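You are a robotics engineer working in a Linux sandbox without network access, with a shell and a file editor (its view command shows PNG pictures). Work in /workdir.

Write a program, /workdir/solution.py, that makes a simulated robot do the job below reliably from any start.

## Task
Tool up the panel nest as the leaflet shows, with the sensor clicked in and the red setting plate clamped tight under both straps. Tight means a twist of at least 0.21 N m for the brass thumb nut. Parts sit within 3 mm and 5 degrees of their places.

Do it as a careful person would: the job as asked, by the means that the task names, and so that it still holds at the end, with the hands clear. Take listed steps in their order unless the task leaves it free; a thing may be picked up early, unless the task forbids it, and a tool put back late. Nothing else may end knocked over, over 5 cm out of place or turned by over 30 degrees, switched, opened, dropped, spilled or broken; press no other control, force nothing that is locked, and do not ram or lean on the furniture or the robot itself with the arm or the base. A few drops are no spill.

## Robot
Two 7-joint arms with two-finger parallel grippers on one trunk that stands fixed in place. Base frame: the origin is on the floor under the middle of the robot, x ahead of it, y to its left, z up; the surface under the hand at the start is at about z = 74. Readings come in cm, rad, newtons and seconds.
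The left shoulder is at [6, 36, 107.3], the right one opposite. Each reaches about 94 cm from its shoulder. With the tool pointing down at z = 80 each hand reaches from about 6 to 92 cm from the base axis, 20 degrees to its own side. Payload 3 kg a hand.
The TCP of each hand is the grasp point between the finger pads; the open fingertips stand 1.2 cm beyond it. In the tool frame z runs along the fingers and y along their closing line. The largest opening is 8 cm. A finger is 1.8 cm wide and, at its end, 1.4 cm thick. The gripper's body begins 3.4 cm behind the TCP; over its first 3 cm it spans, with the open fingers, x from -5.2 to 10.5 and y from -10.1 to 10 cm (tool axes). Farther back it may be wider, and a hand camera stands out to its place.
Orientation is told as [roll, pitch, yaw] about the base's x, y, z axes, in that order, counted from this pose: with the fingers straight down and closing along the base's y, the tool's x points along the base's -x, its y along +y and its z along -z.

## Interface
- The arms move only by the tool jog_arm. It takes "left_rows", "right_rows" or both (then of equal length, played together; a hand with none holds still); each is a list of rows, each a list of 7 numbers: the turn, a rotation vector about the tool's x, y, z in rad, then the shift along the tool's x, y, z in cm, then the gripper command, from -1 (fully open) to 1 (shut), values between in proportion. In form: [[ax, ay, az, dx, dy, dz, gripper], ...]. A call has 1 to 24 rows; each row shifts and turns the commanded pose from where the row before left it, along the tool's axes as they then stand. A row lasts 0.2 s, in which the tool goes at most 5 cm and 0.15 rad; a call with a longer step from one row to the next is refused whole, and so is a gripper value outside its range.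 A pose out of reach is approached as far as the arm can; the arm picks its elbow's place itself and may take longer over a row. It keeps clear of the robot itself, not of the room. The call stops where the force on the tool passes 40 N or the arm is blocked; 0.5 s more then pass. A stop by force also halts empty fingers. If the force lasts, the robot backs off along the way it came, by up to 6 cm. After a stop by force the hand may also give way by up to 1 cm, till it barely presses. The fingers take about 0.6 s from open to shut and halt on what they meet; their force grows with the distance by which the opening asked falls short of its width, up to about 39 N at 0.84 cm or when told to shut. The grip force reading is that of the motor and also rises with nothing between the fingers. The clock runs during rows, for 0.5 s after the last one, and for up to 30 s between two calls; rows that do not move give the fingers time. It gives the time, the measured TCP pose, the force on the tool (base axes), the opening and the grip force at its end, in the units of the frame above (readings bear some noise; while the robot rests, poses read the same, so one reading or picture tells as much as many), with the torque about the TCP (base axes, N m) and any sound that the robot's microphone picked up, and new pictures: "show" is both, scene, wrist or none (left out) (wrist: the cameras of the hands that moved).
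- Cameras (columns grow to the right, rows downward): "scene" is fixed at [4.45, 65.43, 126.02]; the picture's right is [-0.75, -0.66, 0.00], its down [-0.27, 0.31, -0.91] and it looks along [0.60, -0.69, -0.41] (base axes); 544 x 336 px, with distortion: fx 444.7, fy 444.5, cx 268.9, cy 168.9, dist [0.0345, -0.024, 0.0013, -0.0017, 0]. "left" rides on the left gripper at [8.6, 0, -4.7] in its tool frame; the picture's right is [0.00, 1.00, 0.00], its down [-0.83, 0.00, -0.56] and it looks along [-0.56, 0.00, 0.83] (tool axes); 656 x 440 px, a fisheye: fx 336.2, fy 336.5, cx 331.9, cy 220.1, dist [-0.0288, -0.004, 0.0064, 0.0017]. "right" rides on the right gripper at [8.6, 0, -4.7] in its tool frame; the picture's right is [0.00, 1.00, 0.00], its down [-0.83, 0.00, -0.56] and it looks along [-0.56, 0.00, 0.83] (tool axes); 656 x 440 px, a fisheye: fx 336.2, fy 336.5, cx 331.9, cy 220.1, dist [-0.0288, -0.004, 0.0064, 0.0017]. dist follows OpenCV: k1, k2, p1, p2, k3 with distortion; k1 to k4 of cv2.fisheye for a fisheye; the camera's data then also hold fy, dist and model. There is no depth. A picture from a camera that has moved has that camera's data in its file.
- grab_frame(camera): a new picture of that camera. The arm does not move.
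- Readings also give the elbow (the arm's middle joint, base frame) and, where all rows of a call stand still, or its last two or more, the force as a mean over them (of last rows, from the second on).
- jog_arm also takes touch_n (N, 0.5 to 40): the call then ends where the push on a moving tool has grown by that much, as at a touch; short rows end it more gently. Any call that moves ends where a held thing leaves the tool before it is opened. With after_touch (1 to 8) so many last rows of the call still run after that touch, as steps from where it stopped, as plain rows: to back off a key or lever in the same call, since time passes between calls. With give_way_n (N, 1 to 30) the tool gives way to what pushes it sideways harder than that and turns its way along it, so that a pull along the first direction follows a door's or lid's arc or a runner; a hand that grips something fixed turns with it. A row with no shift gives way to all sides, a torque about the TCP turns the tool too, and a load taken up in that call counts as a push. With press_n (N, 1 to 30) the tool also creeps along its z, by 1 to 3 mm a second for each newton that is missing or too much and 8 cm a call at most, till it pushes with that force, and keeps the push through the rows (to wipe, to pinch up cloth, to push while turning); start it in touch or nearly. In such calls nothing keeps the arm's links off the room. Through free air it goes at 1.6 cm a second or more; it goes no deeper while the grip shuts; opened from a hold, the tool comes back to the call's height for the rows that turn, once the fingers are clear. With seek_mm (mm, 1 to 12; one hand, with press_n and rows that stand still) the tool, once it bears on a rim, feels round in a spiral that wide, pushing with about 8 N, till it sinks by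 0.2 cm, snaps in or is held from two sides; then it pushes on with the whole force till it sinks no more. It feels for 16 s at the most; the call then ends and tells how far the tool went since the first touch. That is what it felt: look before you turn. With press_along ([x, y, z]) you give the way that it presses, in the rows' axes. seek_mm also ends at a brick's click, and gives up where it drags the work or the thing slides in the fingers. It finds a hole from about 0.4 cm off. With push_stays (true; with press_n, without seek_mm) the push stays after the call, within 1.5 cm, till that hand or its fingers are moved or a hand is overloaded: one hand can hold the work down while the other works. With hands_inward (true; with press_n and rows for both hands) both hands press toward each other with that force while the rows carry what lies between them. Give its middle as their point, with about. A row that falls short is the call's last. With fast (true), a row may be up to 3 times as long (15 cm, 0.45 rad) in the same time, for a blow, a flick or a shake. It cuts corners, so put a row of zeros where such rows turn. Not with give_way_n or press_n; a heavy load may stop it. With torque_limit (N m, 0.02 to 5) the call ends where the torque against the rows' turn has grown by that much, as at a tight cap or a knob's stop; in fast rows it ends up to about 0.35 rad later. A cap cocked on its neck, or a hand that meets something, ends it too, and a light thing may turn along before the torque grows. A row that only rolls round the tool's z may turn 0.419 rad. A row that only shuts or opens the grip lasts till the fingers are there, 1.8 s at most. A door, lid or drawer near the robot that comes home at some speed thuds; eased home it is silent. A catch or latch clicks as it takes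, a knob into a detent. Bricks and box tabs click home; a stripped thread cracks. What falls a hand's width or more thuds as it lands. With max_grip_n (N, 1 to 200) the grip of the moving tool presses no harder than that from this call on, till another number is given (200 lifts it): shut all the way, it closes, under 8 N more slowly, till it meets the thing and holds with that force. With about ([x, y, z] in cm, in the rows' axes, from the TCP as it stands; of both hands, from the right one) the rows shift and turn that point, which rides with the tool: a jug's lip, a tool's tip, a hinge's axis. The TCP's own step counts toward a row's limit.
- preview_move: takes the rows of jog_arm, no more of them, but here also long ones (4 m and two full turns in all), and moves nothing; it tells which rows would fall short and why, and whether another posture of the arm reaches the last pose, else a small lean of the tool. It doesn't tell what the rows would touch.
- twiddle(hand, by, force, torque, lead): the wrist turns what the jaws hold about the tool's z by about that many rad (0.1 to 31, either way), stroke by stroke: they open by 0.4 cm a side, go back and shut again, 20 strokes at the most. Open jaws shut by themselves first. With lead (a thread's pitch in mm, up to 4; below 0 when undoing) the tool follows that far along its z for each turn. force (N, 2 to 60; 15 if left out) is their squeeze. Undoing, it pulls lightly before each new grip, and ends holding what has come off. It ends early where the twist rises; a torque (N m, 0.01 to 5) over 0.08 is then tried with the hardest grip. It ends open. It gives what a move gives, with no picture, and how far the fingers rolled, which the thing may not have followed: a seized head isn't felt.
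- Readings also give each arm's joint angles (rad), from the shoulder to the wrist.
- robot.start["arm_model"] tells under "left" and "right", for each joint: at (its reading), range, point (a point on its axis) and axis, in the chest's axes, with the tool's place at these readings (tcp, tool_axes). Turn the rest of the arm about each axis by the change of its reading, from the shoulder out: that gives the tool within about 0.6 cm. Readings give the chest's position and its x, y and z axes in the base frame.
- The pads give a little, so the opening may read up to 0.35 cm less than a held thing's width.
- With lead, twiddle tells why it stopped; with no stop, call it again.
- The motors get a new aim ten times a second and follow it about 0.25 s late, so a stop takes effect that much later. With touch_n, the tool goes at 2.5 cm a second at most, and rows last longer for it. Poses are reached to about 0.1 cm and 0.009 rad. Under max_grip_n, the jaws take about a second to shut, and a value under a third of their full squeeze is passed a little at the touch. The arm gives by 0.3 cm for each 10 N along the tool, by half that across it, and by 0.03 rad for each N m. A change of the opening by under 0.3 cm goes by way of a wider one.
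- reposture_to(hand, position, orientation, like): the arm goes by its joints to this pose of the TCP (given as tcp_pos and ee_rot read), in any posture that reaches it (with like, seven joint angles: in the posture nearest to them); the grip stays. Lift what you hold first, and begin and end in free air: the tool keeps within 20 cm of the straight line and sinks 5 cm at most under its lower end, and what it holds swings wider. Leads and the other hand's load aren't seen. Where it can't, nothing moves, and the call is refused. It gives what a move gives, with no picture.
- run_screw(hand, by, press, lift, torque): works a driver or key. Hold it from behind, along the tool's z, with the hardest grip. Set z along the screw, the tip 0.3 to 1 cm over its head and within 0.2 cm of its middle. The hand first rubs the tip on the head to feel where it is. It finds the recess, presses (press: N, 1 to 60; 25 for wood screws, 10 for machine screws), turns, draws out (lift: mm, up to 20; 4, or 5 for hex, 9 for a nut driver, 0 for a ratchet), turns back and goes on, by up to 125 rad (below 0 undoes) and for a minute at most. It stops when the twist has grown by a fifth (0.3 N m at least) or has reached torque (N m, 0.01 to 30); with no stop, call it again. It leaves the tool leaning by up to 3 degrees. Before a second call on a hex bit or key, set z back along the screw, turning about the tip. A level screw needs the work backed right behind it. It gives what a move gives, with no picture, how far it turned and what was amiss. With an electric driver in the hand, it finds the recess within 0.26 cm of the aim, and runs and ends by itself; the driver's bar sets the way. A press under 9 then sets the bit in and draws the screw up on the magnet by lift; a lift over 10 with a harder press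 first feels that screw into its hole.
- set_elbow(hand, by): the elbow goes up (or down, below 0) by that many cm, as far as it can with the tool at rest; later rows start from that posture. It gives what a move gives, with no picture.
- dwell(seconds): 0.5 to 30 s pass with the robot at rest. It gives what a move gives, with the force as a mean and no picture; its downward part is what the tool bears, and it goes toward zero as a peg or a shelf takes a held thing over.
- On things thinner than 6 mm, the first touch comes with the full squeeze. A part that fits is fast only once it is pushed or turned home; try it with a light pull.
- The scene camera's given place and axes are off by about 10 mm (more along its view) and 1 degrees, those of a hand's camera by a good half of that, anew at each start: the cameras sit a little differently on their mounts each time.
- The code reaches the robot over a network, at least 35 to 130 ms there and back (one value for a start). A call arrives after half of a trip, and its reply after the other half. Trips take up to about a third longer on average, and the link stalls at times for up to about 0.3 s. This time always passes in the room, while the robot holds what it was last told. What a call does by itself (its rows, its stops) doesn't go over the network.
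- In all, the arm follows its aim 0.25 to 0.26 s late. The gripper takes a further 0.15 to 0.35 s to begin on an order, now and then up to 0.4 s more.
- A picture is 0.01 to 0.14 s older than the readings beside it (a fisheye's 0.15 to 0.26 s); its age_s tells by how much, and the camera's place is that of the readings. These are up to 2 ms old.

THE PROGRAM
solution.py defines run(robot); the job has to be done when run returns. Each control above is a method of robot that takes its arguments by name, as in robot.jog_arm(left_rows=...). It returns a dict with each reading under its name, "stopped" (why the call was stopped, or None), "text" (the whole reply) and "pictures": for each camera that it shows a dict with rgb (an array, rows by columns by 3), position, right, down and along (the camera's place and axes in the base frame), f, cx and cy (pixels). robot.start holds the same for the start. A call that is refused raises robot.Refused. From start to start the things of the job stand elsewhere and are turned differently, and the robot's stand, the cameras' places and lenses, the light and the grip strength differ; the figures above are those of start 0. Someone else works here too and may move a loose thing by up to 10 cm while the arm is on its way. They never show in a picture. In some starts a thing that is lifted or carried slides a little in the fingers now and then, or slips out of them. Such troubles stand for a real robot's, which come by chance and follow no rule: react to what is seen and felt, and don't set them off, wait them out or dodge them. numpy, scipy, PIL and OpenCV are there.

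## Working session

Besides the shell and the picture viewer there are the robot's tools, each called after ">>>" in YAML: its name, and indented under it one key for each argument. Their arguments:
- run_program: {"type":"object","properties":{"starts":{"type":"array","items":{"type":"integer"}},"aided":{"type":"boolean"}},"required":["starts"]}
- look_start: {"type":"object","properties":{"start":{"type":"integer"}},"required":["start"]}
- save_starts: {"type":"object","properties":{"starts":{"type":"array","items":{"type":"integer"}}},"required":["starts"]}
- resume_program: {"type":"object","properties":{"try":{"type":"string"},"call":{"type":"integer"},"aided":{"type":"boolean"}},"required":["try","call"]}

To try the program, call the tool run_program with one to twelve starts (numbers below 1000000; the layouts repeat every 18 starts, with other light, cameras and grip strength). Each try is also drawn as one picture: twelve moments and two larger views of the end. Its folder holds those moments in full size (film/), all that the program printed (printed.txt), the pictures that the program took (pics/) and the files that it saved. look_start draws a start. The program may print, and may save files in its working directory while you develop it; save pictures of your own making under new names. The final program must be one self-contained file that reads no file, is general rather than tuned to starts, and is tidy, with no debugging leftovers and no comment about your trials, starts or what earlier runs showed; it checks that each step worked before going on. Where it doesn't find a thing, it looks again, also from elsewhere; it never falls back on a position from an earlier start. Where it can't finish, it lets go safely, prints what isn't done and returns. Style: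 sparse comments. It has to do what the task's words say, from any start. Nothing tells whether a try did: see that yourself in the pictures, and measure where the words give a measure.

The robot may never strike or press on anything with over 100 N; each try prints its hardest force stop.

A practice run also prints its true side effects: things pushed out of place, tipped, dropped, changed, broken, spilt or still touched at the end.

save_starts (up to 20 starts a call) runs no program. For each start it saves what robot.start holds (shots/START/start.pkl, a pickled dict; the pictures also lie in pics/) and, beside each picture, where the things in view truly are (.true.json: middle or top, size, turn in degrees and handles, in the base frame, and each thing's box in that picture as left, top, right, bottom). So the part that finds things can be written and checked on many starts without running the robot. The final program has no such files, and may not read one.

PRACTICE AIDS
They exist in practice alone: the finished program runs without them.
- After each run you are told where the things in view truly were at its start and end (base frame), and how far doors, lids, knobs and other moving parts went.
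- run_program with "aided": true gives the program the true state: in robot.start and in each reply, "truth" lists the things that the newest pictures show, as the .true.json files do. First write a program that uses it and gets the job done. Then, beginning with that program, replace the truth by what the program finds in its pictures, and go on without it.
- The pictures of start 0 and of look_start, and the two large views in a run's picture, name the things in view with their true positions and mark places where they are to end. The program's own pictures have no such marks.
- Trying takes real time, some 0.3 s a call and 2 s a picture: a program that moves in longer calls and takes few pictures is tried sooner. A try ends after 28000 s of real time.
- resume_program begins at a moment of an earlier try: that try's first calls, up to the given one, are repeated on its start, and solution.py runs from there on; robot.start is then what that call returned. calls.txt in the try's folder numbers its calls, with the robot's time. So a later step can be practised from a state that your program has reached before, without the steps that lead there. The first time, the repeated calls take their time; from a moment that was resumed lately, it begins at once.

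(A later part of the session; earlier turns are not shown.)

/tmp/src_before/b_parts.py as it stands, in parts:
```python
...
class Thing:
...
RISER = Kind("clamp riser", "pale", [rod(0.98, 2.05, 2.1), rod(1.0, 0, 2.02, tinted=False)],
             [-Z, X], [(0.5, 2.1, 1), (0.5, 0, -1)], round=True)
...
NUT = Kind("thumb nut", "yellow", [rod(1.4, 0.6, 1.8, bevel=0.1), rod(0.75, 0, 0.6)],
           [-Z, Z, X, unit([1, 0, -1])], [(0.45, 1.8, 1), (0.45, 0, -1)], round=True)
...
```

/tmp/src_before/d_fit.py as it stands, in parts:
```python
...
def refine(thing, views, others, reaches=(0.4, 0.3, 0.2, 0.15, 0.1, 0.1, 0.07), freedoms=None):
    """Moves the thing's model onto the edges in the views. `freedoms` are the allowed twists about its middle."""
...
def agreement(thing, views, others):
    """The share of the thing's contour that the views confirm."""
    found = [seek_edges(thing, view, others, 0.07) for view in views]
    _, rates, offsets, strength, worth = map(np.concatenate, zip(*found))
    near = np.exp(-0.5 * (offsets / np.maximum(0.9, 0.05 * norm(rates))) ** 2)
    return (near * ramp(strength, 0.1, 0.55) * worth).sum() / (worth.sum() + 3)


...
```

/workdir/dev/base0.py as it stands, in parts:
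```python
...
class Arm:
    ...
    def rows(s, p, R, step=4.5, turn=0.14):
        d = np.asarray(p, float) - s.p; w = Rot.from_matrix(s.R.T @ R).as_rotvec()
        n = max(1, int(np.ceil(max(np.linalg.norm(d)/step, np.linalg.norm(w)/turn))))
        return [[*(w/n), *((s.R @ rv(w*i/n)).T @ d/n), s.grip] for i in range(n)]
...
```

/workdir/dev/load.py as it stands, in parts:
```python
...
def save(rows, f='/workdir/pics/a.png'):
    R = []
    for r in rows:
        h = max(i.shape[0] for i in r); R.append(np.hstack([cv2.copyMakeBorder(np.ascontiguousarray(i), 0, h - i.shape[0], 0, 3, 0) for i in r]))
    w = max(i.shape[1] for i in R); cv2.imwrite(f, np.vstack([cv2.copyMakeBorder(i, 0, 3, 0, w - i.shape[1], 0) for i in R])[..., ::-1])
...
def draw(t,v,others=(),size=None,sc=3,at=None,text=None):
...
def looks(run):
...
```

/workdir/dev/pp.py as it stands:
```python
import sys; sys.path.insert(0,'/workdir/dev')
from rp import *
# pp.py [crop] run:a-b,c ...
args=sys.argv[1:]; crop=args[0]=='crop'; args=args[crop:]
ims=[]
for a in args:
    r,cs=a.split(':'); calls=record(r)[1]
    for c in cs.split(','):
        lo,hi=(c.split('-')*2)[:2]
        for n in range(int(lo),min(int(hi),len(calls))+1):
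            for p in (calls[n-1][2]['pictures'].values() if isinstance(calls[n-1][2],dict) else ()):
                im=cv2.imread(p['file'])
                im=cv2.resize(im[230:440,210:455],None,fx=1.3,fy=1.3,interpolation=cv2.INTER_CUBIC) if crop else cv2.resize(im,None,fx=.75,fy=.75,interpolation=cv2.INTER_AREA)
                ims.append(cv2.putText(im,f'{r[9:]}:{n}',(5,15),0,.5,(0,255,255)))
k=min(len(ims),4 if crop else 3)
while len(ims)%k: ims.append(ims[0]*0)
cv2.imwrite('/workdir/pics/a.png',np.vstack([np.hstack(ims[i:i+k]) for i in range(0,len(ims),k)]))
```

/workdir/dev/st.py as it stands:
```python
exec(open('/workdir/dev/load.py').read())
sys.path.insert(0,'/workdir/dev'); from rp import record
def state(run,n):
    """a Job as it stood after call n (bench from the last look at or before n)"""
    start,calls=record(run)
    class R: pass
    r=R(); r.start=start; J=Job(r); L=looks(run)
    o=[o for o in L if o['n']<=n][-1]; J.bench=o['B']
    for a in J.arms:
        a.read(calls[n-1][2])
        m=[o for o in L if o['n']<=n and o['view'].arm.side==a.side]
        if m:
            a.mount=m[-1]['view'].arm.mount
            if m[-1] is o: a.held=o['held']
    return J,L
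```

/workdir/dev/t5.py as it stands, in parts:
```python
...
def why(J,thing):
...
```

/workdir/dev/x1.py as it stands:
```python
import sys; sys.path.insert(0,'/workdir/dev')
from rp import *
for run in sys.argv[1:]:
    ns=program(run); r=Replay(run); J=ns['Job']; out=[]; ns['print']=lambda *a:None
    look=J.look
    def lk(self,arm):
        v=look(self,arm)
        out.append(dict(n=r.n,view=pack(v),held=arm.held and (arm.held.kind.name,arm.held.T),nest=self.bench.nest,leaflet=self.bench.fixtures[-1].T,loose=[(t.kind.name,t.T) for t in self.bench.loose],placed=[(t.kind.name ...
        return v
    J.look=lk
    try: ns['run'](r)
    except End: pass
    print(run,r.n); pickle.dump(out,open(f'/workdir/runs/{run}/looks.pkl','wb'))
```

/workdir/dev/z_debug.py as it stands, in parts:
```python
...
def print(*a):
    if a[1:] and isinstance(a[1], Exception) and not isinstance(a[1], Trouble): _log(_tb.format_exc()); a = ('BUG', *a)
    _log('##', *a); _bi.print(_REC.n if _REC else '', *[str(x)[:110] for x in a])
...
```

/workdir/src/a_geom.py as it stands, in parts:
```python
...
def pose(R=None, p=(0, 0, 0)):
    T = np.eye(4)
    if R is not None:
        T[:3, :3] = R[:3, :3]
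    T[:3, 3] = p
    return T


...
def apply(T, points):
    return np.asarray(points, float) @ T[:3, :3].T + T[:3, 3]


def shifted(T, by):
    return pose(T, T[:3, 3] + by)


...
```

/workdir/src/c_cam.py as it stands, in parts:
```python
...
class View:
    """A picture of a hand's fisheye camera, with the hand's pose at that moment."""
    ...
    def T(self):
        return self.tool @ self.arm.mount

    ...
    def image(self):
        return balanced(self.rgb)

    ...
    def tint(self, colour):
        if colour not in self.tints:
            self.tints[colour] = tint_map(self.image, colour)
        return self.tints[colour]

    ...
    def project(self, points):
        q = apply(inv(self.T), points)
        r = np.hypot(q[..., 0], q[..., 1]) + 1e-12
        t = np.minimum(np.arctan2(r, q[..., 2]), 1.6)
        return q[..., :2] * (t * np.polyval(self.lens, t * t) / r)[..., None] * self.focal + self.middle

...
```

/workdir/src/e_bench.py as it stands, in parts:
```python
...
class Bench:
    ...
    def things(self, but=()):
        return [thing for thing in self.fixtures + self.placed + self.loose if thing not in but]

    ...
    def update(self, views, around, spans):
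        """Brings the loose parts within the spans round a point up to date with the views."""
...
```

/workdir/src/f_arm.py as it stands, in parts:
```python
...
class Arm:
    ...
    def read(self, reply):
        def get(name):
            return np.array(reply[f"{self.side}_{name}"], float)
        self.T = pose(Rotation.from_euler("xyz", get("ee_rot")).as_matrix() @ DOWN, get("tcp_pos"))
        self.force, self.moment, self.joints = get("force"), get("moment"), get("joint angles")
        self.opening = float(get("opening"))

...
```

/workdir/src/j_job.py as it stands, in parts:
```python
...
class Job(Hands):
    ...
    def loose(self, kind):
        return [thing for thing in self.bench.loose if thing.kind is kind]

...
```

>>> run_program:
  starts: [5,6,7,20,29,12,14,17]
  aided: true

```text
start 5: the program ran to its end; ended at 1885 s after 829 calls; force stops 0; side effects: none; picture: runs/013_start5/film.png
truly, at the start (base frame, cm): lifter shoe middle [69.9, 26.1, 75.1], turned -127.0 degrees; corner locator middle [82.9, -2.2, 75.4], turned 25.0 degrees; lifter shoe middle [48.3, 4.8, 75.2], turned 2.0 degrees; corner locator middle [53.6, 18.0, 75.4], turned -84.0 degrees; lifter shoe middle [84.0, 8.7, 75.2], turned -1.0 degrees; corner locator middle [80.9, 1.4, 75.4], turned -171.0 degrees; lifter shoe middle [58.5, -11.7, 75.2], turned 116.0 degrees; corner locator middle [81.6, -11.2, 75.4], turned 111.0 degrees; setting plate middle [74.7, -31.5, 75.7], turned 177.0 degrees; clamp riser middle [59.1, -46.2, 75.1], turned -16.0 degrees; strap clamp middle [71.5, -52.0, 74.5], turned -121.0 degrees; clamp riser middle [58.0, -17.4, 75.1], turned -165.0 degrees; strap clamp middle [91.6, -38.3, 74.5], turned 79.0 degrees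; gloss sensor middle [83.3, 27.3, 75.0], turned 63.0 degrees; brass thumb nut middle [59.8, -25.8, 74.9], turned -126.0 degrees; brass thumb nut middle [81.1, -59.9, 74.9], turned 133.0 degrees
truly, at the end (base frame, cm): corner locator middle [74.3, -15.7, 76.5], turned -90.0 degrees; corner locator middle [74.3, -4.2, 76.5], turned 0.0 degrees; lifter shoe middle [68.0, -6.6, 76.0], turned 4.0 degrees; corner locator middle [65.8, -15.7, 76.5], turned -180.0 degrees; lifter shoe middle [72.0, -6.6, 76.0], turned 115.0 degrees; corner locator middle [65.7, -4.2, 76.5], turned 90.0 degrees; setting plate middle [70.0, -10.0, 78.8], turned -89.0 degrees; clamp riser middle [70.0, -19.5, 77.1], turned -28.0 degrees; strap clamp middle [69.9, -17.9, 78.6], turned -90.0 degrees; clamp riser middle [70.0, -0.5, 77.1], turned -166.0 degrees; strap clamp middle [70.0, -2.1, 78.6], turned 90.0 degrees; gloss sensor middle [70.0, -10.0, 76.0], turned 61.0 degrees; brass thumb nut middle [70.0, -0.5, 80.0], turned -150.0 degrees; brass thumb nut middle [70.0, -19.5, 80.0], turned 106.0 degrees
135 CHAOS lifter shoe
138 Setback: the lifter shoe slipped out of the fingers
167 CHAOS lifter shoe
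170 Setback: the lifter shoe slipped out of the fingers
342 CHAOS corner locator
345 Setback: the corner locator slipped out of the fingers
520 CHAOS setting plate
523 Setback: the setting plate slipped out of the fingers
774 CHAOS strap
829 The nest is tooled up and clamped.

start 6: the program ran to its end; ended at 1783 s after 831 calls; force stops 0; side effects: none; picture: runs/013_start6/film.png
truly, at the start (base frame, cm): lifter shoe middle [75.9, 15.5, 75.2], turned -122.0 degrees; corner locator middle [74.5, 0.2, 75.4], turned 98.0 degrees; lifter shoe middle [50.1, 10.2, 75.2], turned -1.0 degrees; corner locator middle [48.3, 24.7, 75.4], turned -118.0 degrees; lifter shoe middle [41.0, -5.6, 75.2], turned -130.0 degrees; corner locator middle [73.0, -7.3, 75.4], turned 89.0 degrees; lifter shoe middle [68.9, -3.1, 75.2], turned -45.0 degrees; corner locator middle [76.6, 21.1, 75.4], turned -74.0 degrees; setting plate middle [67.6, -30.9, 75.7], turned 1.0 degrees; clamp riser middle [54.5, -33.2, 75.1], turned 141.0 degrees; strap clamp middle [45.4, -19.1, 74.5], turned -107.0 degrees; clamp riser middle [88.7, -33.6, 75.1], turned 151.0 degrees; strap clamp middle [52.7, -42.0, 74.5], turned -23.0 degrees; gloss sensor middle [76.6, 10.9, 75.0], turned 171.0 degrees; brass thumb nut middle [61.8, -50.1, 74.9], turned -89.0 degrees; brass thumb nut middle [86.8, -42.6, 74.9], turned -70.0 degrees
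truly, at the end (base frame, cm): corner locator middle [55.7, -15.7, 76.5], turned -180.0 degrees; lifter shoe middle [62.0, -6.6, 76.0], turned -69.0 degrees; corner locator middle [64.3, -4.2, 76.5], turned 0.0 degrees; corner locator middle [55.7, -4.2, 76.5], turned 90.0 degrees; corner locator middle [64.3, -15.7, 76.5], turned -90.0 degrees; setting plate middle [60.0, -10.0, 78.8], turned 90.0 degrees; clamp riser middle [60.1, -0.5, 77.1], turned 144.0 degrees; strap clamp middle [60.0, -17.9, 78.6], turned -89.0 degrees; clamp riser middle [60.0, -19.4, 77.1], turned -104.0 degrees; strap clamp middle [60.0, -2.1, 78.6], turned 90.0 degrees; brass thumb nut middle [60.0, -0.5, 80.0], turned -100.0 degrees; brass thumb nut middle [60.0, -19.5, 80.0], turned -91.0 degrees
85 CHAOS lifter shoe
88 Setback: the lifter shoe slipped out of the fingers
258 CHAOS corner locator
261 Setback: the corner locator slipped out of the fingers
373 CHAOS setting plate
376 Setback: the setting plate slipped out of the fingers
459 CHAOS clamp riser
462 Setback: the clamp riser slipped out of the fingers
595 CHAOS thumb nut
598 Setback: the thumb nut slipped out of the fingers
770 CHAOS strap
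831 The nest is tooled up and clamped.

start 7: the program ran to its end; ended at 2056 s after 914 calls; force stops 0; side effects: none; picture: runs/013_start7/film.png
truly, at the start (base frame, cm): lifter shoe middle [63.9, 9.1, 75.1], turned 10.0 degrees; corner locator middle [74.9, 39.8, 75.4], turned 100.0 degrees; lifter shoe middle [51.3, 11.2, 75.2], turned 162.0 degrees; corner locator middle [82.8, 14.6, 75.4], turned -15.0 degrees; lifter shoe middle [73.4, -0.4, 75.2], turned -103.0 degrees; corner locator middle [49.6, -10.2, 75.4], turned 32.0 degrees; lifter shoe middle [47.5, 18.3, 75.2], turned 165.0 degrees; corner locator middle [50.2, 2.1, 75.4], turned -155.0 degrees; setting plate middle [74.7, -28.1, 75.7], turned 122.0 degrees; clamp riser middle [82.6, -42.9, 75.1], turned -125.0 degrees; strap clamp middle [68.8, -40.8, 74.5], turned 150.0 degrees; clamp riser middle [57.2, -34.8, 75.1], turned 122.0 degrees; strap clamp middle [56.5, -48.6, 74.5], turned -70.0 degrees; gloss sensor middle [78.9, 6.0, 75.0], turned 30.0 degrees; brass thumb nut middle [77.3, -14.5, 74.9], turned -99.0 degrees; brass thumb nut middle [63.0, -27.2, 74.9], turned 129.0 degrees
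truly, at the end (base frame, cm): corner locator middle [60.7, 0.8, 76.5], turned 90.0 degrees; corner locator middle [69.2, -10.7, 76.5], turned -89.0 degrees; corner locator middle [69.3, 0.8, 76.5], turned 0.0 degrees; corner locator middle [60.7, -10.7, 76.5], turned -180.0 degrees; setting plate middle [65.0, -5.0, 78.8], turned 90.0 degrees; clamp riser middle [65.0, -14.5, 77.1], turned -96.0 degrees; strap clamp middle [65.0, 2.9, 78.6], turned 91.0 degrees; clamp riser middle [65.0, 4.5, 77.1], turned -125.0 degrees; strap clamp middle [65.0, -12.8, 78.6], turned -89.0 degrees; brass thumb nut middle [65.0, 4.5, 80.0], turned -28.0 degrees; brass thumb nut middle [65.0, -14.5, 80.0], turned 116.0 degrees
54 CHAOS sensor
57 Setback: the sensor slipped out of the fingers
181 CHAOS lifter shoe
184 Setback: the lifter shoe slipped out of the fingers
342 CHAOS corner locator
345 Setback: the corner locator slipped out of the fingers
541 CHAOS clamp riser
544 Setback: the clamp riser slipped out of the fingers
573 CHAOS clamp riser
576 Setback: the clamp riser slipped out of the fingers
633 CHAOS strap clamp
636 Setback: the strap clamp slipped out of the fingers
721 CHAOS thumb nut
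724 Setback: the thumb nut slipped out of the fingers
852 CHAOS strap
914 The nest is tooled up and clamped.

start 20: the program ran to its end; ended at 972 s after 510 calls; force stops 0; side effects: none; picture: runs/013_start20/film.png
truly, at the start (base frame, cm): lifter shoe middle [36.6, 27.5, 75.2], turned -23.0 degrees; corner locator middle [72.4, 26.3, 75.4], turned 11.0 degrees; lifter shoe middle [74.8, 34.0, 75.2], turned -38.0 degrees; corner locator middle [72.0, 19.4, 75.4], turned -26.0 degrees; lifter shoe middle [49.0, 6.9, 75.2], turned -12.0 degrees; corner locator middle [51.8, 41.4, 75.4], turned 23.0 degrees; lifter shoe middle [85.0, 29.3, 75.2], turned -101.0 degrees; corner locator middle [71.3, 11.7, 75.4], turned 132.0 degrees; setting plate middle [68.7, -24.6, 75.7], turned -95.0 degrees; clamp riser middle [50.4, 12.3, 75.1], turned 166.0 degrees; strap clamp middle [70.7, -49.5, 74.5], turned -147.0 degrees; clamp riser middle [47.1, -27.1, 75.1], turned 62.0 degrees; strap clamp middle [58.0, -30.3, 74.5], turned -19.0 degrees; gloss sensor middle [41.5, 32.2, 75.0], turned 116.0 degrees; brass thumb nut middle [71.1, -14.7, 74.9], turned 177.0 degrees; brass thumb nut middle [48.2, -21.5, 74.9], turned 113.0 degrees
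truly, at the end (base frame, cm): lifter shoe middle [58.0, 3.4, 76.0], turned -37.0 degrees; corner locator middle [64.3, -5.7, 76.5], turned -90.0 degrees; lifter shoe middle [62.0, -3.4, 76.0], turned -47.0 degrees; corner locator middle [64.2, 5.8, 76.5], turned 0.0 degrees; lifter shoe middle [62.0, 3.4, 76.0], turned -10.0 degrees; corner locator middle [55.8, -5.7, 76.5], turned -180.0 degrees; lifter shoe middle [58.0, -3.4, 76.0], turned -165.0 degrees; corner locator middle [55.7, 5.8, 76.5], turned 90.0 degrees; setting plate middle [60.0, 0.0, 78.8], turned -90.0 degrees; clamp riser middle [60.0, 9.5, 77.1], turned -114.0 degrees; strap clamp middle [70.7, -49.5, 74.5], turned -147.0 degrees; clamp riser middle [60.8, -13.1, 75.0], turned -174.0 degrees; strap clamp middle [58.0, -30.3, 74.5], turned -19.0 degrees; gloss sensor middle [60.0, 0.0, 76.0], turned 104.0 degrees; brass thumb nut middle [71.1, -14.7, 74.9], turned 177.0 degrees; brass thumb nut middle [48.2, -21.5, 74.9], turned 113.0 degrees
48 Setback: the sensor is no longer where it was
58 Setback: the sensor is no longer where it was
267 CHAOS corner locator
270 Setback: the corner locator slipped out of the fingers
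426 CHAOS clamp riser
429 Setback: the clamp riser slipped out of the fingers
447 Setback: the fingers cannot get at the clamp riser
452 Setback: the fingers cannot get at the clamp riser
457 Setback: the fingers cannot get at the clamp riser
462 Setback: the fingers cannot get at the clamp riser
467 Setback: the fingers cannot get at the clamp riser
472 Setback: the fingers cannot get at the clamp riser
477 Setback: the fingers cannot get at the clamp riser
482 Setback: the fingers cannot get at the clamp riser
487 Setback: the fingers cannot get at the clamp riser
492 Setback: the fingers cannot get at the clamp riser
497 Setback: the fingers cannot get at the clamp riser
502 Setback: the fingers cannot get at the clamp riser
507 Setback: the fingers cannot get at the clamp riser
510 Not done: 1 x clamp riser not in place; 2 x strap clamp not in place; 2 x thumb nut not in place; a thumb nut

start 29: the program ran to its end; ended at 2087 s after 890 calls; force stops 0; side effects: none; picture: runs/013_start29/film.png
truly, at the start (base frame, cm): lifter shoe middle [55.5, 36.2, 75.2], turned 33.0 degrees; corner locator middle [61.9, 18.0, 74.8], turned -70.0 degrees; lifter shoe middle [87.7, 38.9, 75.2], turned -29.0 degrees; corner locator middle [49.7, 15.3, 75.4], turned 92.0 degrees; lifter shoe middle [80.3, 7.8, 75.2], turned -174.0 degrees; corner locator middle [80.0, -0.5, 75.4], turned 32.0 degrees; lifter shoe middle [58.9, -9.6, 75.2], turned -39.0 degrees; corner locator middle [84.9, -4.2, 75.4], turned 143.0 degrees; setting plate middle [80.2, -25.3, 75.7], turned -174.0 degrees; clamp riser middle [57.2, -4.1, 75.1], turned 107.0 degrees; strap clamp middle [74.2, -36.0, 74.5], turned 30.0 degrees; clamp riser middle [59.2, -18.4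, 75.1], turned -37.0 degrees; strap clamp middle [64.8, -46.7, 74.5], turned 11.0 degrees; gloss sensor middle [83.8, 26.9, 75.0], turned 114.0 degrees; brass thumb nut middle [60.4, -35.9, 74.9], turned -19.0 degrees; brass thumb nut middle [92.2, -33.5, 74.9], turned -66.0 degrees
truly, at the end (base frame, cm): corner locator middle [74.2, -10.7, 76.5], turned -90.0 degrees; corner locator middle [65.7, 0.8, 76.5], turned 90.0 degrees; corner locator middle [74.3, 0.8, 76.5], turned 0.0 degrees; corner locator middle [65.7, -10.7, 76.5], turned 180.0 degrees; setting plate middle [70.0, -5.0, 78.8], turned -90.0 degrees; clamp riser middle [70.0, -14.5, 77.1], turned -11.0 degrees; strap clamp middle [70.0, 2.9, 78.6], turned 90.0 degrees; clamp riser middle [70.0, 4.5, 77.1], turned 39.0 degrees; strap clamp middle [70.1, -12.9, 78.6], turned -89.0 degrees; brass thumb nut middle [70.0, 4.5, 80.0], turned -38.0 degrees; brass thumb nut middle [70.0, -14.5, 80.0], turned -82.0 degrees
85 CHAOS lifter shoe
88 Setback: the lifter shoe slipped out of the fingers
299 CHAOS corner locator
302 Setback: the corner locator slipped out of the fingers
435 Setback: the clamp riser slipped out of the fingers
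450 Setback: no free way for the right arm
512 Setback: the clamp riser is no longer where it was
541 Setback: the clamp riser is no longer where it was
566 Setback: the clamp riser is no longer where it was
625 Setback: the strap clamp slipped out of the fingers
677 CHAOS strap clamp
680 Setback: the strap clamp slipped out of the fingers
832 CHAOS strap
890 The nest is tooled up and clamped.

start 12: the program ran to its end; ended at 1748 s after 733 calls; force stops 0; side effects: none; picture: runs/013_start12/film.png
truly, at the start (base frame, cm): lifter shoe middle [73.4, 17.0, 75.2], turned -154.0 degrees; corner locator middle [44.9, 17.7, 75.4], turned -1.0 degrees; lifter shoe middle [58.8, 14.3, 75.1], turned 31.0 degrees; corner locator middle [72.6, 3.3, 75.4], turned 42.0 degrees; lifter shoe middle [66.8, 46.0, 75.2], turned 147.0 degrees; corner locator middle [79.5, 42.0, 75.4], turned -110.0 degrees; lifter shoe middle [57.5, 41.5, 75.2], turned -52.0 degrees; corner locator middle [49.9, 24.5, 75.4], turned 156.0 degrees; setting plate middle [57.2, -26.1, 75.7], turned 88.0 degrees; clamp riser middle [72.1, 12.9, 75.1], turned 52.0 degrees; strap clamp middle [70.2, -31.2, 74.5], turned 136.0 degrees; clamp riser middle [39.5, -17.6, 75.1], turned -123.0 degrees; strap clamp middle [73.0, -42.0, 74.5], turned 163.0 degrees; gloss sensor middle [74.2, 22.6, 75.0], turned 63.0 degrees; brass thumb nut middle [71.4, -12.1, 74.9], turned 59.0 degrees; brass thumb nut middle [50.1, -41.6, 74.9], turned 55.0 degrees
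truly, at the end (base frame, cm): lifter shoe middle [62.0, 3.5, 76.0], turned -127.0 degrees; corner locator middle [64.3, -5.7, 76.5], turned -90.0 degrees; lifter shoe middle [58.0, 3.4, 76.0], turned 84.0 degrees; corner locator middle [64.2, 5.8, 76.5], turned 0.0 degrees; lifter shoe middle [62.0, -3.4, 76.0], turned 90.0 degrees; corner locator middle [55.7, 5.8, 76.5], turned 90.0 degrees; lifter shoe middle [58.0, -3.3, 76.0], turned -81.0 degrees; corner locator middle [55.7, -5.7, 76.5], turned -180.0 degrees; setting plate middle [60.0, 0.0, 78.8], turned 90.0 degrees; clamp riser middle [60.0, -9.5, 77.1], turned -59.0 degrees; strap clamp middle [59.9, 7.9, 78.6], turned 90.0 degrees; clamp riser middle [60.0, 9.5, 77.1], turned -70.0 degrees; strap clamp middle [59.9, -7.8, 78.6], turned -91.0 degrees; gloss sensor middle [60.0, 0.0, 76.0], turned 46.0 degrees; brass thumb nut middle [60.0, 9.5, 80.0], turned 29.0 degrees; brass thumb nut middle [60.0, -9.5, 80.0], turned 26.0 degrees
89 CHAOS lifter shoe
92 Setback: the lifter shoe slipped out of the fingers
123 CHAOS lifter shoe
126 Setback: the lifter shoe slipped out of the fingers
509 CHAOS strap clamp
512 Setback: the strap clamp slipped out of the fingers
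537 Setback: the strap clamp slipped out of the fingers
670 CHAOS strap
733 The nest is tooled up and clamped.

start 14: the program ran to its end; ended at 2699 s after 1584 calls; force stops 68, the hardest at 40 N; side effects: none; picture: runs/013_start14/film.png
truly, at the start (base frame, cm): lifter shoe middle [41.1, 14.1, 75.2], turned 1.0 degrees; corner locator middle [41.3, -1.1, 75.4], turned -152.0 degrees; lifter shoe middle [72.8, 4.8, 75.2], turned 80.0 degrees; corner locator middle [81.1, 16.7, 75.4], turned 65.0 degrees; lifter shoe middle [52.2, 6.0, 75.2], turned -48.0 degrees; corner locator middle [49.1, -11.3, 75.4], turned 123.0 degrees; lifter shoe middle [68.9, -3.7, 75.1], turned -178.0 degrees; corner locator middle [72.7, -2.3, 75.4], turned 88.0 degrees; setting plate middle [67.9, -34.9, 75.7], turned -93.0 degrees; clamp riser middle [68.5, -61.6, 75.1], turned 32.0 degrees; strap clamp middle [71.9, -53.5, 74.5], turned -109.0 degrees; clamp riser middle [44.2, -23.1, 75.1], turned 1.0 degrees; strap clamp middle [51.4, -42.7, 74.5], turned -176.0 degrees; gloss sensor middle [50.5, -16.4, 75.0], turned -6.0 degrees; brass thumb nut middle [42.6, -14.3, 74.9], turned 18.0 degrees; brass thumb nut middle [48.9, -49.6, 74.9], turned 37.0 degrees
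truly, at the end (base frame, cm): corner locator middle [64.2, -20.7, 76.5], turned -90.0 degrees; corner locator middle [64.3, -9.2, 76.5], turned 0.0 degrees; corner locator middle [55.7, -9.2, 76.5], turned 90.0 degrees; corner locator middle [55.7, -20.7, 76.5], turned -180.0 degrees; setting plate middle [60.0, -15.0, 78.8], turned -90.0 degrees; clamp riser middle [60.0, -24.4, 77.1], turned 27.0 degrees; strap clamp middle [60.1, -7.1, 78.6], turned 90.0 degrees; clamp riser middle [60.0, -5.5, 77.1], turned 84.0 degrees; strap clamp middle [60.0, -22.9, 78.6], turned -90.0 degrees; brass thumb nut middle [60.0, -5.5, 80.0], turned 22.0 degrees; brass thumb nut middle [60.0, -24.5, 80.5], turned -75.0 degrees
fter the
1257 Setback: the thumb nut slipped out of the fingers
1280 Setback: stopped in row 4 (right hand): the force on the tool passed its limit at 40 N (the readings are from after the
1303 Setback: stopped in row 3 (right hand): the force on the tool passed its limit at 40 N (the readings are from after the
1305 Setback: stopped in row 3 (right hand): the force on the tool passed its limit at 40 N (the readings are from after the
1306 Setback: the thumb nut sits badly in the fingers
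1327 Setback: stopped in row 3 (right hand): the force on the tool passed its limit at 40 N (the readings are from after the
1329 Setback: the thumb nut slipped out of the fingers
1353 Setback: stopped in row 4 (right hand): the force on the tool passed its limit at 40 N (the readings are from after the
1372 Setback: stopped in row 3 (right hand): the force on the tool passed its limit at 40 N (the readings are from after the
1374 Setback: stopped in row 3 (right hand): the force on the tool passed its limit at 40 N (the readings are from after the
1375 Setback: the thumb nut sits badly in the fingers
1395 Setback: stopped in row 4 (right hand): the force on the tool passed its limit at 40 N (the readings are from after the
1397 Setback: the thumb nut slipped out of the fingers
1420 Setback: stopped in row 5 (right hand): the force on the tool passed its limit at 40 N (the readings are from after the
1440 Setback: stopped in row 3 (right hand): the force on the tool passed its limit at 40 N (the readings are from after the
1442 Setback: the thumb nut slipped out of the fingers
1466 Setback: stopped in row 3 (right hand): the force on the tool passed its limit at 40 N (the readings are from after the
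1468 Setback: the thumb nut slipped out of the fingers
1495 Setback: stopped in row 4 (right hand): the force on the tool passed its limit at 40 N (the readings are from after the
1497 Setback: the thumb nut slipped out of the fingers
1520 Setback: stopped in row 4 (right hand): the force on the tool passed its limit at 40 N (the readings are from after the
1543 Setback: stopped in row 3 (right hand): the force on the tool passed its limit at 40 N (the readings are from after the
1546 Setback: the thumb nut slipped out of the fingers
1572 Setback: stopped in row 3 (right hand): the force on the tool passed its limit at 40 N (the readings are from after the
1574 Setback: the thumb nut slipped out of the fingers
1584 Not done: 1 x thumb nut not in place; a thumb nut is not tight

start 17: the program ran to its end; ended at 2285 s after 1016 calls; force stops 0; side effects: none; picture: runs/013_start17/film.png
truly, at the start (base frame, cm): lifter shoe middle [46.6, 22.7, 75.2], turned 172.0 degrees; corner locator middle [71.5, 21.0, 75.4], turned 92.0 degrees; lifter shoe middle [76.3, 9.3, 75.2], turned -52.0 degrees; corner locator middle [73.2, 33.8, 75.4], turned -22.0 degrees; lifter shoe middle [54.2, 9.8, 75.2], turned 156.0 degrees; corner locator middle [54.9, 42.7, 75.4], turned 157.0 degrees; lifter shoe middle [47.4, 4.1, 75.2], turned 114.0 degrees; corner locator middle [38.6, 15.4, 75.4], turned -158.0 degrees; setting plate middle [49.0, -27.2, 75.7], turned 16.0 degrees; clamp riser middle [74.4, 0.2, 75.1], turned -35.0 degrees; strap clamp middle [73.1, -37.5, 74.5], turned 65.0 degrees; clamp riser middle [47.6, -3.1, 75.1], turned 81.0 degrees; strap clamp middle [64.6, -50.5, 74.5], turned -154.0 degrees; gloss sensor middle [68.6, -14.8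, 75.0], turned -138.0 degrees; brass thumb nut middle [73.7, -8.8, 74.9], turned 78.0 degrees; brass thumb nut middle [67.1, -40.3, 74.9], turned -162.0 degrees
truly, at the end (base frame, cm): lifter shoe middle [58.0, -8.4, 76.0], turned 139.0 degrees; corner locator middle [55.7, 0.7, 76.5], turned 90.0 degrees; lifter shoe middle [58.0, -1.6, 76.0], turned -62.0 degrees; corner locator middle [64.3, 0.8, 76.5], turned 0.0 degrees; lifter shoe middle [62.0, -1.6, 76.0], turned 150.0 degrees; corner locator middle [55.7, -10.7, 76.5], turned 180.0 degrees; lifter shoe middle [62.0, -8.4, 76.0], turned 16.0 degrees; corner locator middle [64.3, -10.7, 76.5], turned -90.0 degrees; setting plate middle [60.1, -5.0, 78.8], turned 90.0 degrees; clamp riser middle [60.0, 4.5, 77.1], turned 86.0 degrees; strap clamp middle [60.0, 3.0, 78.6], turned 89.0 degrees; clamp riser middle [60.0, -14.4, 77.1], turned 68.0 degrees; strap clamp middle [60.0, -12.9, 78.6], turned -89.0 degrees; gloss sensor middle [60.0, -5.0, 76.0], turned -112.0 degrees; brass thumb nut middle [60.0, 4.5, 80.0], turned 62.0 degrees; brass thumb nut middle [60.0, -14.5, 80.0], turned 178.0 degrees
80 Setback: the lifter shoe is no longer where it was
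94 Setback: the lifter shoe is no longer where it was
144 CHAOS lifter shoe
147 Setback: the lifter shoe slipped out of the fingers
221 CHAOS lifter shoe
224 Setback: the lifter shoe slipped out of the fingers
393 Setback: the lifter shoe slipped out of the fingers
502 CHAOS corner locator
505 Setback: the corner locator slipped out of the fingers
550 Setback: the corner locator slipped out of the fingers
577 Setback: the corner locator slipped out of the fingers
671 Setback: the corner locator slipped out of the fingers
959 CHAOS strap
1016 The nest is tooled up and clamped.
```

```bash
cd /workdir; head -22 runs/013_start14/printed.txt | cut -c1-130
```

```text
223 CHAOS corner locator
226 Setback: the corner locator slipped out of the fingers
589 Setback: the thumb nut is not on its stud
617 Setback: stopped in row 4 (right hand): the force on the tool passed its limit at 40 N (the readings are from after the
619 Setback: stopped in row 3 (right hand): the force on the tool passed its limit at 40 N (the readings are from after the
650 Setback: stopped in row 4 (right hand): the force on the tool passed its limit at 40 N (the readings are from after the
651 Setback: the thumb nut sits badly in the fingers
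674 Setback: stopped in row 3 (right hand): the force on the tool passed its limit at 40 N (the readings are from after the
788 Setback: no loose thumb nut was found
808 Setback: stopped in row 3 (right hand): the force on the tool passed its limit at 40 N (the readings are from after the
809 Setback: the thumb nut sits badly in the fingers
840 Setback: stopped in row 4 (right hand): the force on the tool passed its limit at 40 N (the readings are from after the
842 Setback: the thumb nut slipped out of the fingers
866 Setback: stopped in row 4 (right hand): the force on the tool passed its limit at 40 N (the readings are from after the
868 Setback: the thumb nut slipped out of the fingers
892 Setback: stopped in row 3 (right hand): the force on the tool passed its limit at 40 N (the readings are from after the
894 Setback: stopped in row 3 (right hand): the force on the tool passed its limit at 40 N (the readings are from after the
913 Setback: stopped in row 5 (right hand): the force on the tool passed its limit at 40 N (the readings are from after the
931 CHAOS thumb nut
934 Setback: the thumb nut slipped out of the fingers
958 Setback: stopped in row 4 (right hand): the force on the tool passed its limit at 40 N (the readings are from after the
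977 Setback: stopped in row 4 (right hand): the force on the tool passed its limit at 40 N (the readings are from after the
```

```bash
cd /workdir && dev/lg 013_start14 566 620 | cut -c1-250; python dev/pp.py crop 013_start14:570-589
```

```text
566 963s R 6r [52.94 -11.86 88.2 ] [0 0 1.11] F [0 1 -1] Mz 0.01 o 3.98 
567 964s R 1r LOOK [52.96 -11.88 88.2 ] [0 0 1.11] F [0 0 0] Mz 0.03 o 3.98 
> run_down thumb nut[60.01 -5.48 80.67] t0 s1.00
568 968s R 5r [59.83 -5.45 85.08] [0 0.01 1.05] F [0 0 0] Mz -0.02 o 3.98 
569 970s R 3r [59.9 -5.47 85.09] [0 0.01 1.04] F [0 0 0] Mz 0.01 o 4.16 
570 971s R 4r {'touch_n': 5} [60.09 -5.57 83.63] [0 0 1.05] F [0 0 0] Mz 0.02 o 4.16 
571 972s R 1r {'touch_n': 5} [60.02 -5.47 83.62] [0 0 1.05] F [1 0 0] Mz -0.01 o 4.16 
572 974s R 8r {'touch_n': 5} [60.01 -5.43 81.54] [0 0 1.04] F [1 0 0] Mz -0.02 o 4.16 
573 1038s R twiddle {'by': 15.5, 'force': 15, 'torque': 0.08, 'lead': 1.25} [60.02 -5.48 81.33] [0.01 -0.01 1.24] F [0 1 0] Mz 0.01 o 4.29 fingers rolled: 15.499|strokes: 7
574 1039s R 1r LOOK [60.02 -5.48 81.33] [0.01 -0.01 1.24] F [-1 0 0] Mz 0.05 o 4.29 
575 1040s R 1r {'touch_n': 5} [59.93 -5.51 81.12] [0 0 1.24] F [0 0 0] Mz -0.01 o 4.29 
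576 1041s R 1r {'touch_n': 5} [60.06 -5.41 81.25] [0.01 0 1.24] F [0 0 0] Mz -0.03 o 4.29 
577 1102s R twiddle {'by': 15.5, 'force': 15, 'torque': 0.08, 'lead': 1.25} [60 -5.47 80.96] [0.01 0 -1.73] F [0 0 1] Mz -0.01 o 4.2 fingers rolled: 12.392|strokes: 8
578 1102s R 1r LOOK [60 -5.47 80.96] [0.01 0 -1.73] F [-1 1 0] Mz 0.0 o 4.2 
579 1170s R twiddle {'by': 15.5, 'force': 15, 'torque': 0.08, 'lead': 1.25} [59.98 -5.48 80.74] [-0.01 0 1.19] F [0 0 0] Mz -0.04 o 4.2 fingers rolled: 9.529|strokes: 8|stopped: the twist at the wrist rose to the torque asked for
580 1170s R 1r LOOK [59.98 -5.48 80.74] [-0.01 0 1.19] F [-1 0 -1] Mz -0.01 o 4.2 
> let_go right 4.20 [0 0 4]
581 1172s R 3r [59.98 -5.48 80.74] [-0.01 0 1.19] F [0 0 -1] Mz -0.04 o 4.2 
582 1173s R 5r [59.91 -5.53 84.75] [-0.01 0 1.19] F [0 0 0] Mz 0.0 o 4.2 
> run_down thumb nut[60.01 -24.48 80.67] t0 s1.00
583 1175s R 7r [60.15 -24.4 84.99] [0 0 1.06] F [1 0 0] Mz -0.01 o 4.2 
584 1176s R 3r [60.15 -24.37 84.98] [0 0 1.06] F [0 -1 1] Mz -0.02 o 4.2 
585 1178s R 4r {'touch_n': 5} [60.03 -24.56 83.8 ] [0 0 1.05] F [0 0 0] Mz -0.03 o 4.2 
586 1178s R 1r {'touch_n': 5} [59.98 -24.47 83.62] [0 0 1.04] F [0 0 0] Mz -0.01 o 4.2 
587 1181s R 9r {'touch_n': 5} [60.01 -24.44 81.6 ] [0 0 1.05] F [0 0 0] Mz -0.02 o 4.2 
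588 1236s R twiddle {'by': 15.5, 'force': 15, 'torque': 0.08, 'lead': 1.25} [60.02 -24.49 81.45] [-0.01 0.01 -1.89] F [0 0 0] Mz 0.0 o 4.2 fingers rolled: 15.499|strokes: 6
589 1236s R 1r LOOK [60.02 -24.49 81.45] [-0.01 0.01 -1.89] F [0 0 0] Mz 0.03 o 4.2 
## Setback: the thumb nut is not on its stud
> recover the thumb nut is not on its stud
590 1238s R 5r [60.16 -24.47 86.52] [-0.01 0.01 -1.89] F [0 -1 -1] Mz 0.01 o 4.2 
> inspect [61.6 -7.31 75.02] 16 20
591 1244s R 24r [57.88 -9.5 87.35] [0 0 1.42] F [0 -1 0] Mz 0.01 o 4.2 
592 1248s R 16r [56.59 -0.38 87.69] [0 0 -2.88] F [0 0 0] Mz 0.03 o 4.2 
593 1248s R 1r LOOK [56.6 -0.37 87.7 ] [0 0 -2.89] F [0 0 -1] Mz -0.03 o 4.2 
594 1251s R 9r [70.44 -10.23 84.97] [0 -0.35 -2.39] F [0 0 0] Mz 0.01 o 4.2 
595 1252s R 1r LOOK [70.43 -10.21 84.96] [0 -0.35 -2.39] F [0 0 0] Mz -0.02 o 4.2 
< inspect (v,v) 1s
> inspect [61.6 -23.31 75.02] 16 20
596 1256s R 16r [64.78 -15.43 87.84] [0 0 2.4] F [0 0 1] Mz 0.0 o 4.2 
597 1257s R 1r LOOK [64.79 -15.41 87.85] [0 0 2.4] F [0 0 -1] Mz -0.01 o 4.2 
598 1259s R 7r [56.76 -30 85.89] [0 0 2.4] F [0 -1 1] Mz 0.02 o 4.2 
599 1260s R 1r LOOK [56.77 -29.98 85.87] [0 0 2.4] F [0 0 0] Mz -0.01 o 4.2 
< inspect (v,v) 1s
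> review
600 1262s R 8r [62.62 -7.11 90.12] [0 0 2.4] F [0 0 0] Mz 0.0 o 4.2 
601 1263s R 1r LOOK [62.55 -7.08 90.15] [0 0 2.4] F [0 1 0] Mz 0.01 o 4.2 
602 1265s R 6r [55.03 -21.1 88 ] [-0.01 0 2.39] F [0 0 0] Mz 0.01 o 4.2 
603 1265s R 1r LOOK [55.02 -21.06 87.98] [0 0 2.39] F [1 0 0] Mz 0.03 o 4.2 
> inspect [59.98 -24.47 80.24]
604 1267s R 5r [61.33 -16.91 89.4 ] [0 0 2.39] F [1 0 0] Mz 0.0 o 4.2 
605 1268s R 1r LOOK [61.31 -16.92 89.4 ] [0 0 2.39] F [0 0 0] Mz 0.01 o 4.2 
606 1270s R 6r [54.6 -28.63 88.18] [0 0 2.39] F [-1 0 0] Mz -0.01 o 4.2 
607 1271s R 1r LOOK [54.62 -28.59 88.18] [0 0 2.39] F [0 0 0] Mz 0.03 o 4.2 
< inspect (v,v) 0s
> taking right thumb nut[60.01 -24.48 80.25] t0 s0.74 f
< taking (0.00,G(p[0 0 1.54] y[-0.71 -0.71 0 ] z[0 0 -1] w2.8 o4.0)) 0s
> pick right thumb nut[60.01 -24.48 80.25] t0 s0.74 G(p[0 0 1.54] y[-0.71 -0.71 0 ] z[0 0 -1] w2.8 o4.0) (v,v)
608 1272s R 5r [60.15 -24.54 84.67] [0.01 0 2.36] F [0 0 1] Mz 0.02 o 4.2 
609 1274s R 3r [60.13 -24.55 84.67] [0 0 2.36] F [1 0 0] Mz -0.01 o 4.0 
610 1275s R 2r [59.99 -24.45 83.15] [0 0 2.36] F [0 0 0] Mz 0.01 o 4.0 
611 1276s R 1r LOOK [59.99 -24.44 83.17] [0 0 2.36] F [0 0 0] Mz 0.0 o 4.0 
612 1277s R 2r {'touch_n': 5} [60.01 -24.59 82.68] [0 0 2.36] F [1 0 1] Mz 0.01 o 4.0 
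613 1278s R 5r {'touch_n': 5} [60.03 -24.4 81.48] [0 -0.01 2.36] F [0 0 -1] Mz 0.0 o 4.0 
614 1280s R 5r {'touch_n': 4} [60.01 -24.52 81.03] [0.01 0 2.35] F [0 0 0] Mz 0.0 o 4.0 
615 1282s R 3r [60.02 -24.49 81.03] [0 0 2.35] F [0 1 0] Mz -0.01 o 2.68 
616 1283s R 3r [60.02 -24.49 81.03] [0 0 2.35] F [1 2 1] Mz 0.03 o 2.68 
617 1284s R 5r [59.93 -24.42 81.43] [0 0 2.35] F [3 2 -3] Mz -0.03 o 2.66 stopped in row 4: the force on the tool passed its limit at 40 N (the readings are from after the stop)
## Setback: stopped in row 4: the force on the tool passed its limit at 40 N (the readings are from after the stop)
> recover stopped in row 4: the force on the tool passed its limit at 40 N (the readings are from after the stop)
618 1285s R 6r [59.89 -24.36 81.86] [0 0 2.35] F [0 0 -1] Mz 0.01 o 2.66 stopped in row 4: the force on the tool passed its limit at 40 N (the readings are from after the stop)
> put_down right
619 1286s R 4r [59.86 -24.31 82.13] [0 -0.01 2.35] F [2 1 -4] Mz -0.03 o 2.65 stopped in row 3: the force on the tool passed its limit at 40 N (the readings are from after the stop)
## Setback: stopped in row 3: the force on the tool passed its limit at 40 N (the readings are from after the stop)
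> recover stopped in row 3: the force on the tool passed its limit at 40 N (the readings are from after the stop)
620 1288s R 6r [59.9 -24.27 84.42] [0 0 2.35] F [0 1 0] Mz 0.01 o 0.0 stopped in row 4: the held thing left the tool
> inspect [47.6 -7.31 75.02] 16 20
```

View /workdir/pics/a.png

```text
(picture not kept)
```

```bash
cd /workdir && sed -i 's/r=Replay(run);/r=Replay(*([run]+[int(os.environ["UPTO"])] if "UPTO" in os.environ else [run]));/; s/^import sys; /import sys, os; /' dev/x1.py && (UPTO=625 timeout 560 python dev/x1.py 013_start14 & UPTO=450 timeout 560 python dev/x1.py 013_start20; wait)
```

```text
013_start20 450
013_start14 625
```

```bash
cd /workdir && cat > /tmp/a.py <<'E'
exec(open('/workdir/dev/st.py').read())
L=looks('013_start14'); rows=[[],[]]
for o in L:
    if o['n'] in (574,578,580,589):
        v=o['view']; B=o['B']; nut=Thing(NUT,pose(p=(*B.studs[int(o['n']==589)].T[:2,3],v.tool[2,3]-1.7)))
        fit=refine(nut,[v],B.things(),freedoms=[np.r_[Z,0,0,0]]); print(o['n'],nut.T[2,3],fit.T[2,3],fit.score,[round(agreement(Thing(NUT,shifted(nut.T,d*Z)),[v],B.things()),2) for d in np.arange(-.5,.31,.1)])
        rows[0].append(draw(fit,v,B.things(),size=150,sc=330))
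        w=View.__new__(View); w.__dict__.update(v.__dict__); w.rgb=(np.dstack([v.tint('orange'),v.tint('yellow'),v.tint('pale')])*255).astype(np.uint8)
        rows[1].append(draw(fit,w,B.things(),size=150,sc=330))
        u=v.project(apply(fit.T,(1,0,1.8))).astype(int); print(v.image[u[1],u[0]],v.rgb[u[1],u[0]])
exec("def why"+open('/workdir/dev/t5.py').read().split("def why")[1].split("if __name__")[0])
J,L=state('013_start20',447); t=J.loose(RISER)[0]; print(t.T); why(J,t)
rows.append([draw(t,o['view'],J.bench.things([t]),size=200,sc=330) for o in [o for o in L if o['n']<=447][-4:]])
save(rows)
E
python /tmp/a.py
```

```text
574 79.63 79.50926277942389 0.6618607994088547 [np.float64(0.19), np.float64(0.17), np.float64(0.22), np.float64(0.45), np.float64(0.62), np.float64(0.24), np.float64(0.16), np.float64(0.22), np.float64(0.2)]
[1.257 0.962 0.424] [117  91  41]
578 79.25999999999999 79.24153374591236 0.5547609746248526 [np.float64(0.22), np.float64(0.24), np.float64(0.13), np.float64(0.15), np.float64(0.34), np.float64(0.53), np.float64(0.3), np.float64(0.19), np.float64(0.12)]
[2.366 1.943 1.09 ] [219 183 105]
580 79.03999999999999 79.0648853417998 0.6182279527412067 [np.float64(0.2), np.float64(0.16), np.float64(0.18), np.float64(0.19), np.float64(0.24), np.float64(0.58), np.float64(0.37), np.float64(0.17), np.float64(0.17)]
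[1.12  0.863 0.378] [106  83  37]
589 79.75 79.9092777108421 0.2185723294997101 [np.float64(0.17), np.float64(0.22), np.float64(0.42), np.float64(0.34), np.float64(0.18), np.float64(0.15), np.float64(0.19), np.float64(0.21), np.float64(0.12)]
[2.459 2.364 1.598] [230 224 155]
[[  0.     -0.993  -0.117  60.942]
 [ -0.     -0.117   0.993 -14.201]
 [ -1.     -0.     -0.     75.018]
 [  0.      0.      0.      1.   ]]
352 grasps
  m-0.34 c1.89 w2.0 o3.4 sk-0.22 lean54 -0.28 nest 0.88 thumb nut strain [inf, inf] [False, True] ylev -0.13
  m-0.34 c1.89 w2.0 o3.4 sk0.22 lean54 -0.28 nest 0.88 thumb nut strain [inf, inf] [False, True] ylev 0.13
  m-0.34 c2.29 w2.0 o2.8 sk-0.22 lean54 -0.28 nest 0.88 thumb nut strain [inf, inf] [False, True] ylev -0.13
  m-0.34 c2.29 w2.0 o2.8 sk0.22 lean54 -0.28 nest 0.88 thumb nut strain [inf, inf] [False, True] ylev 0.13
  m-0.35 c1.23 w2.0 o3.3 sk-0.14 lean23 -0.24 nest -0.05 stud strain [inf, inf] [False, True] ylev -0.13
```

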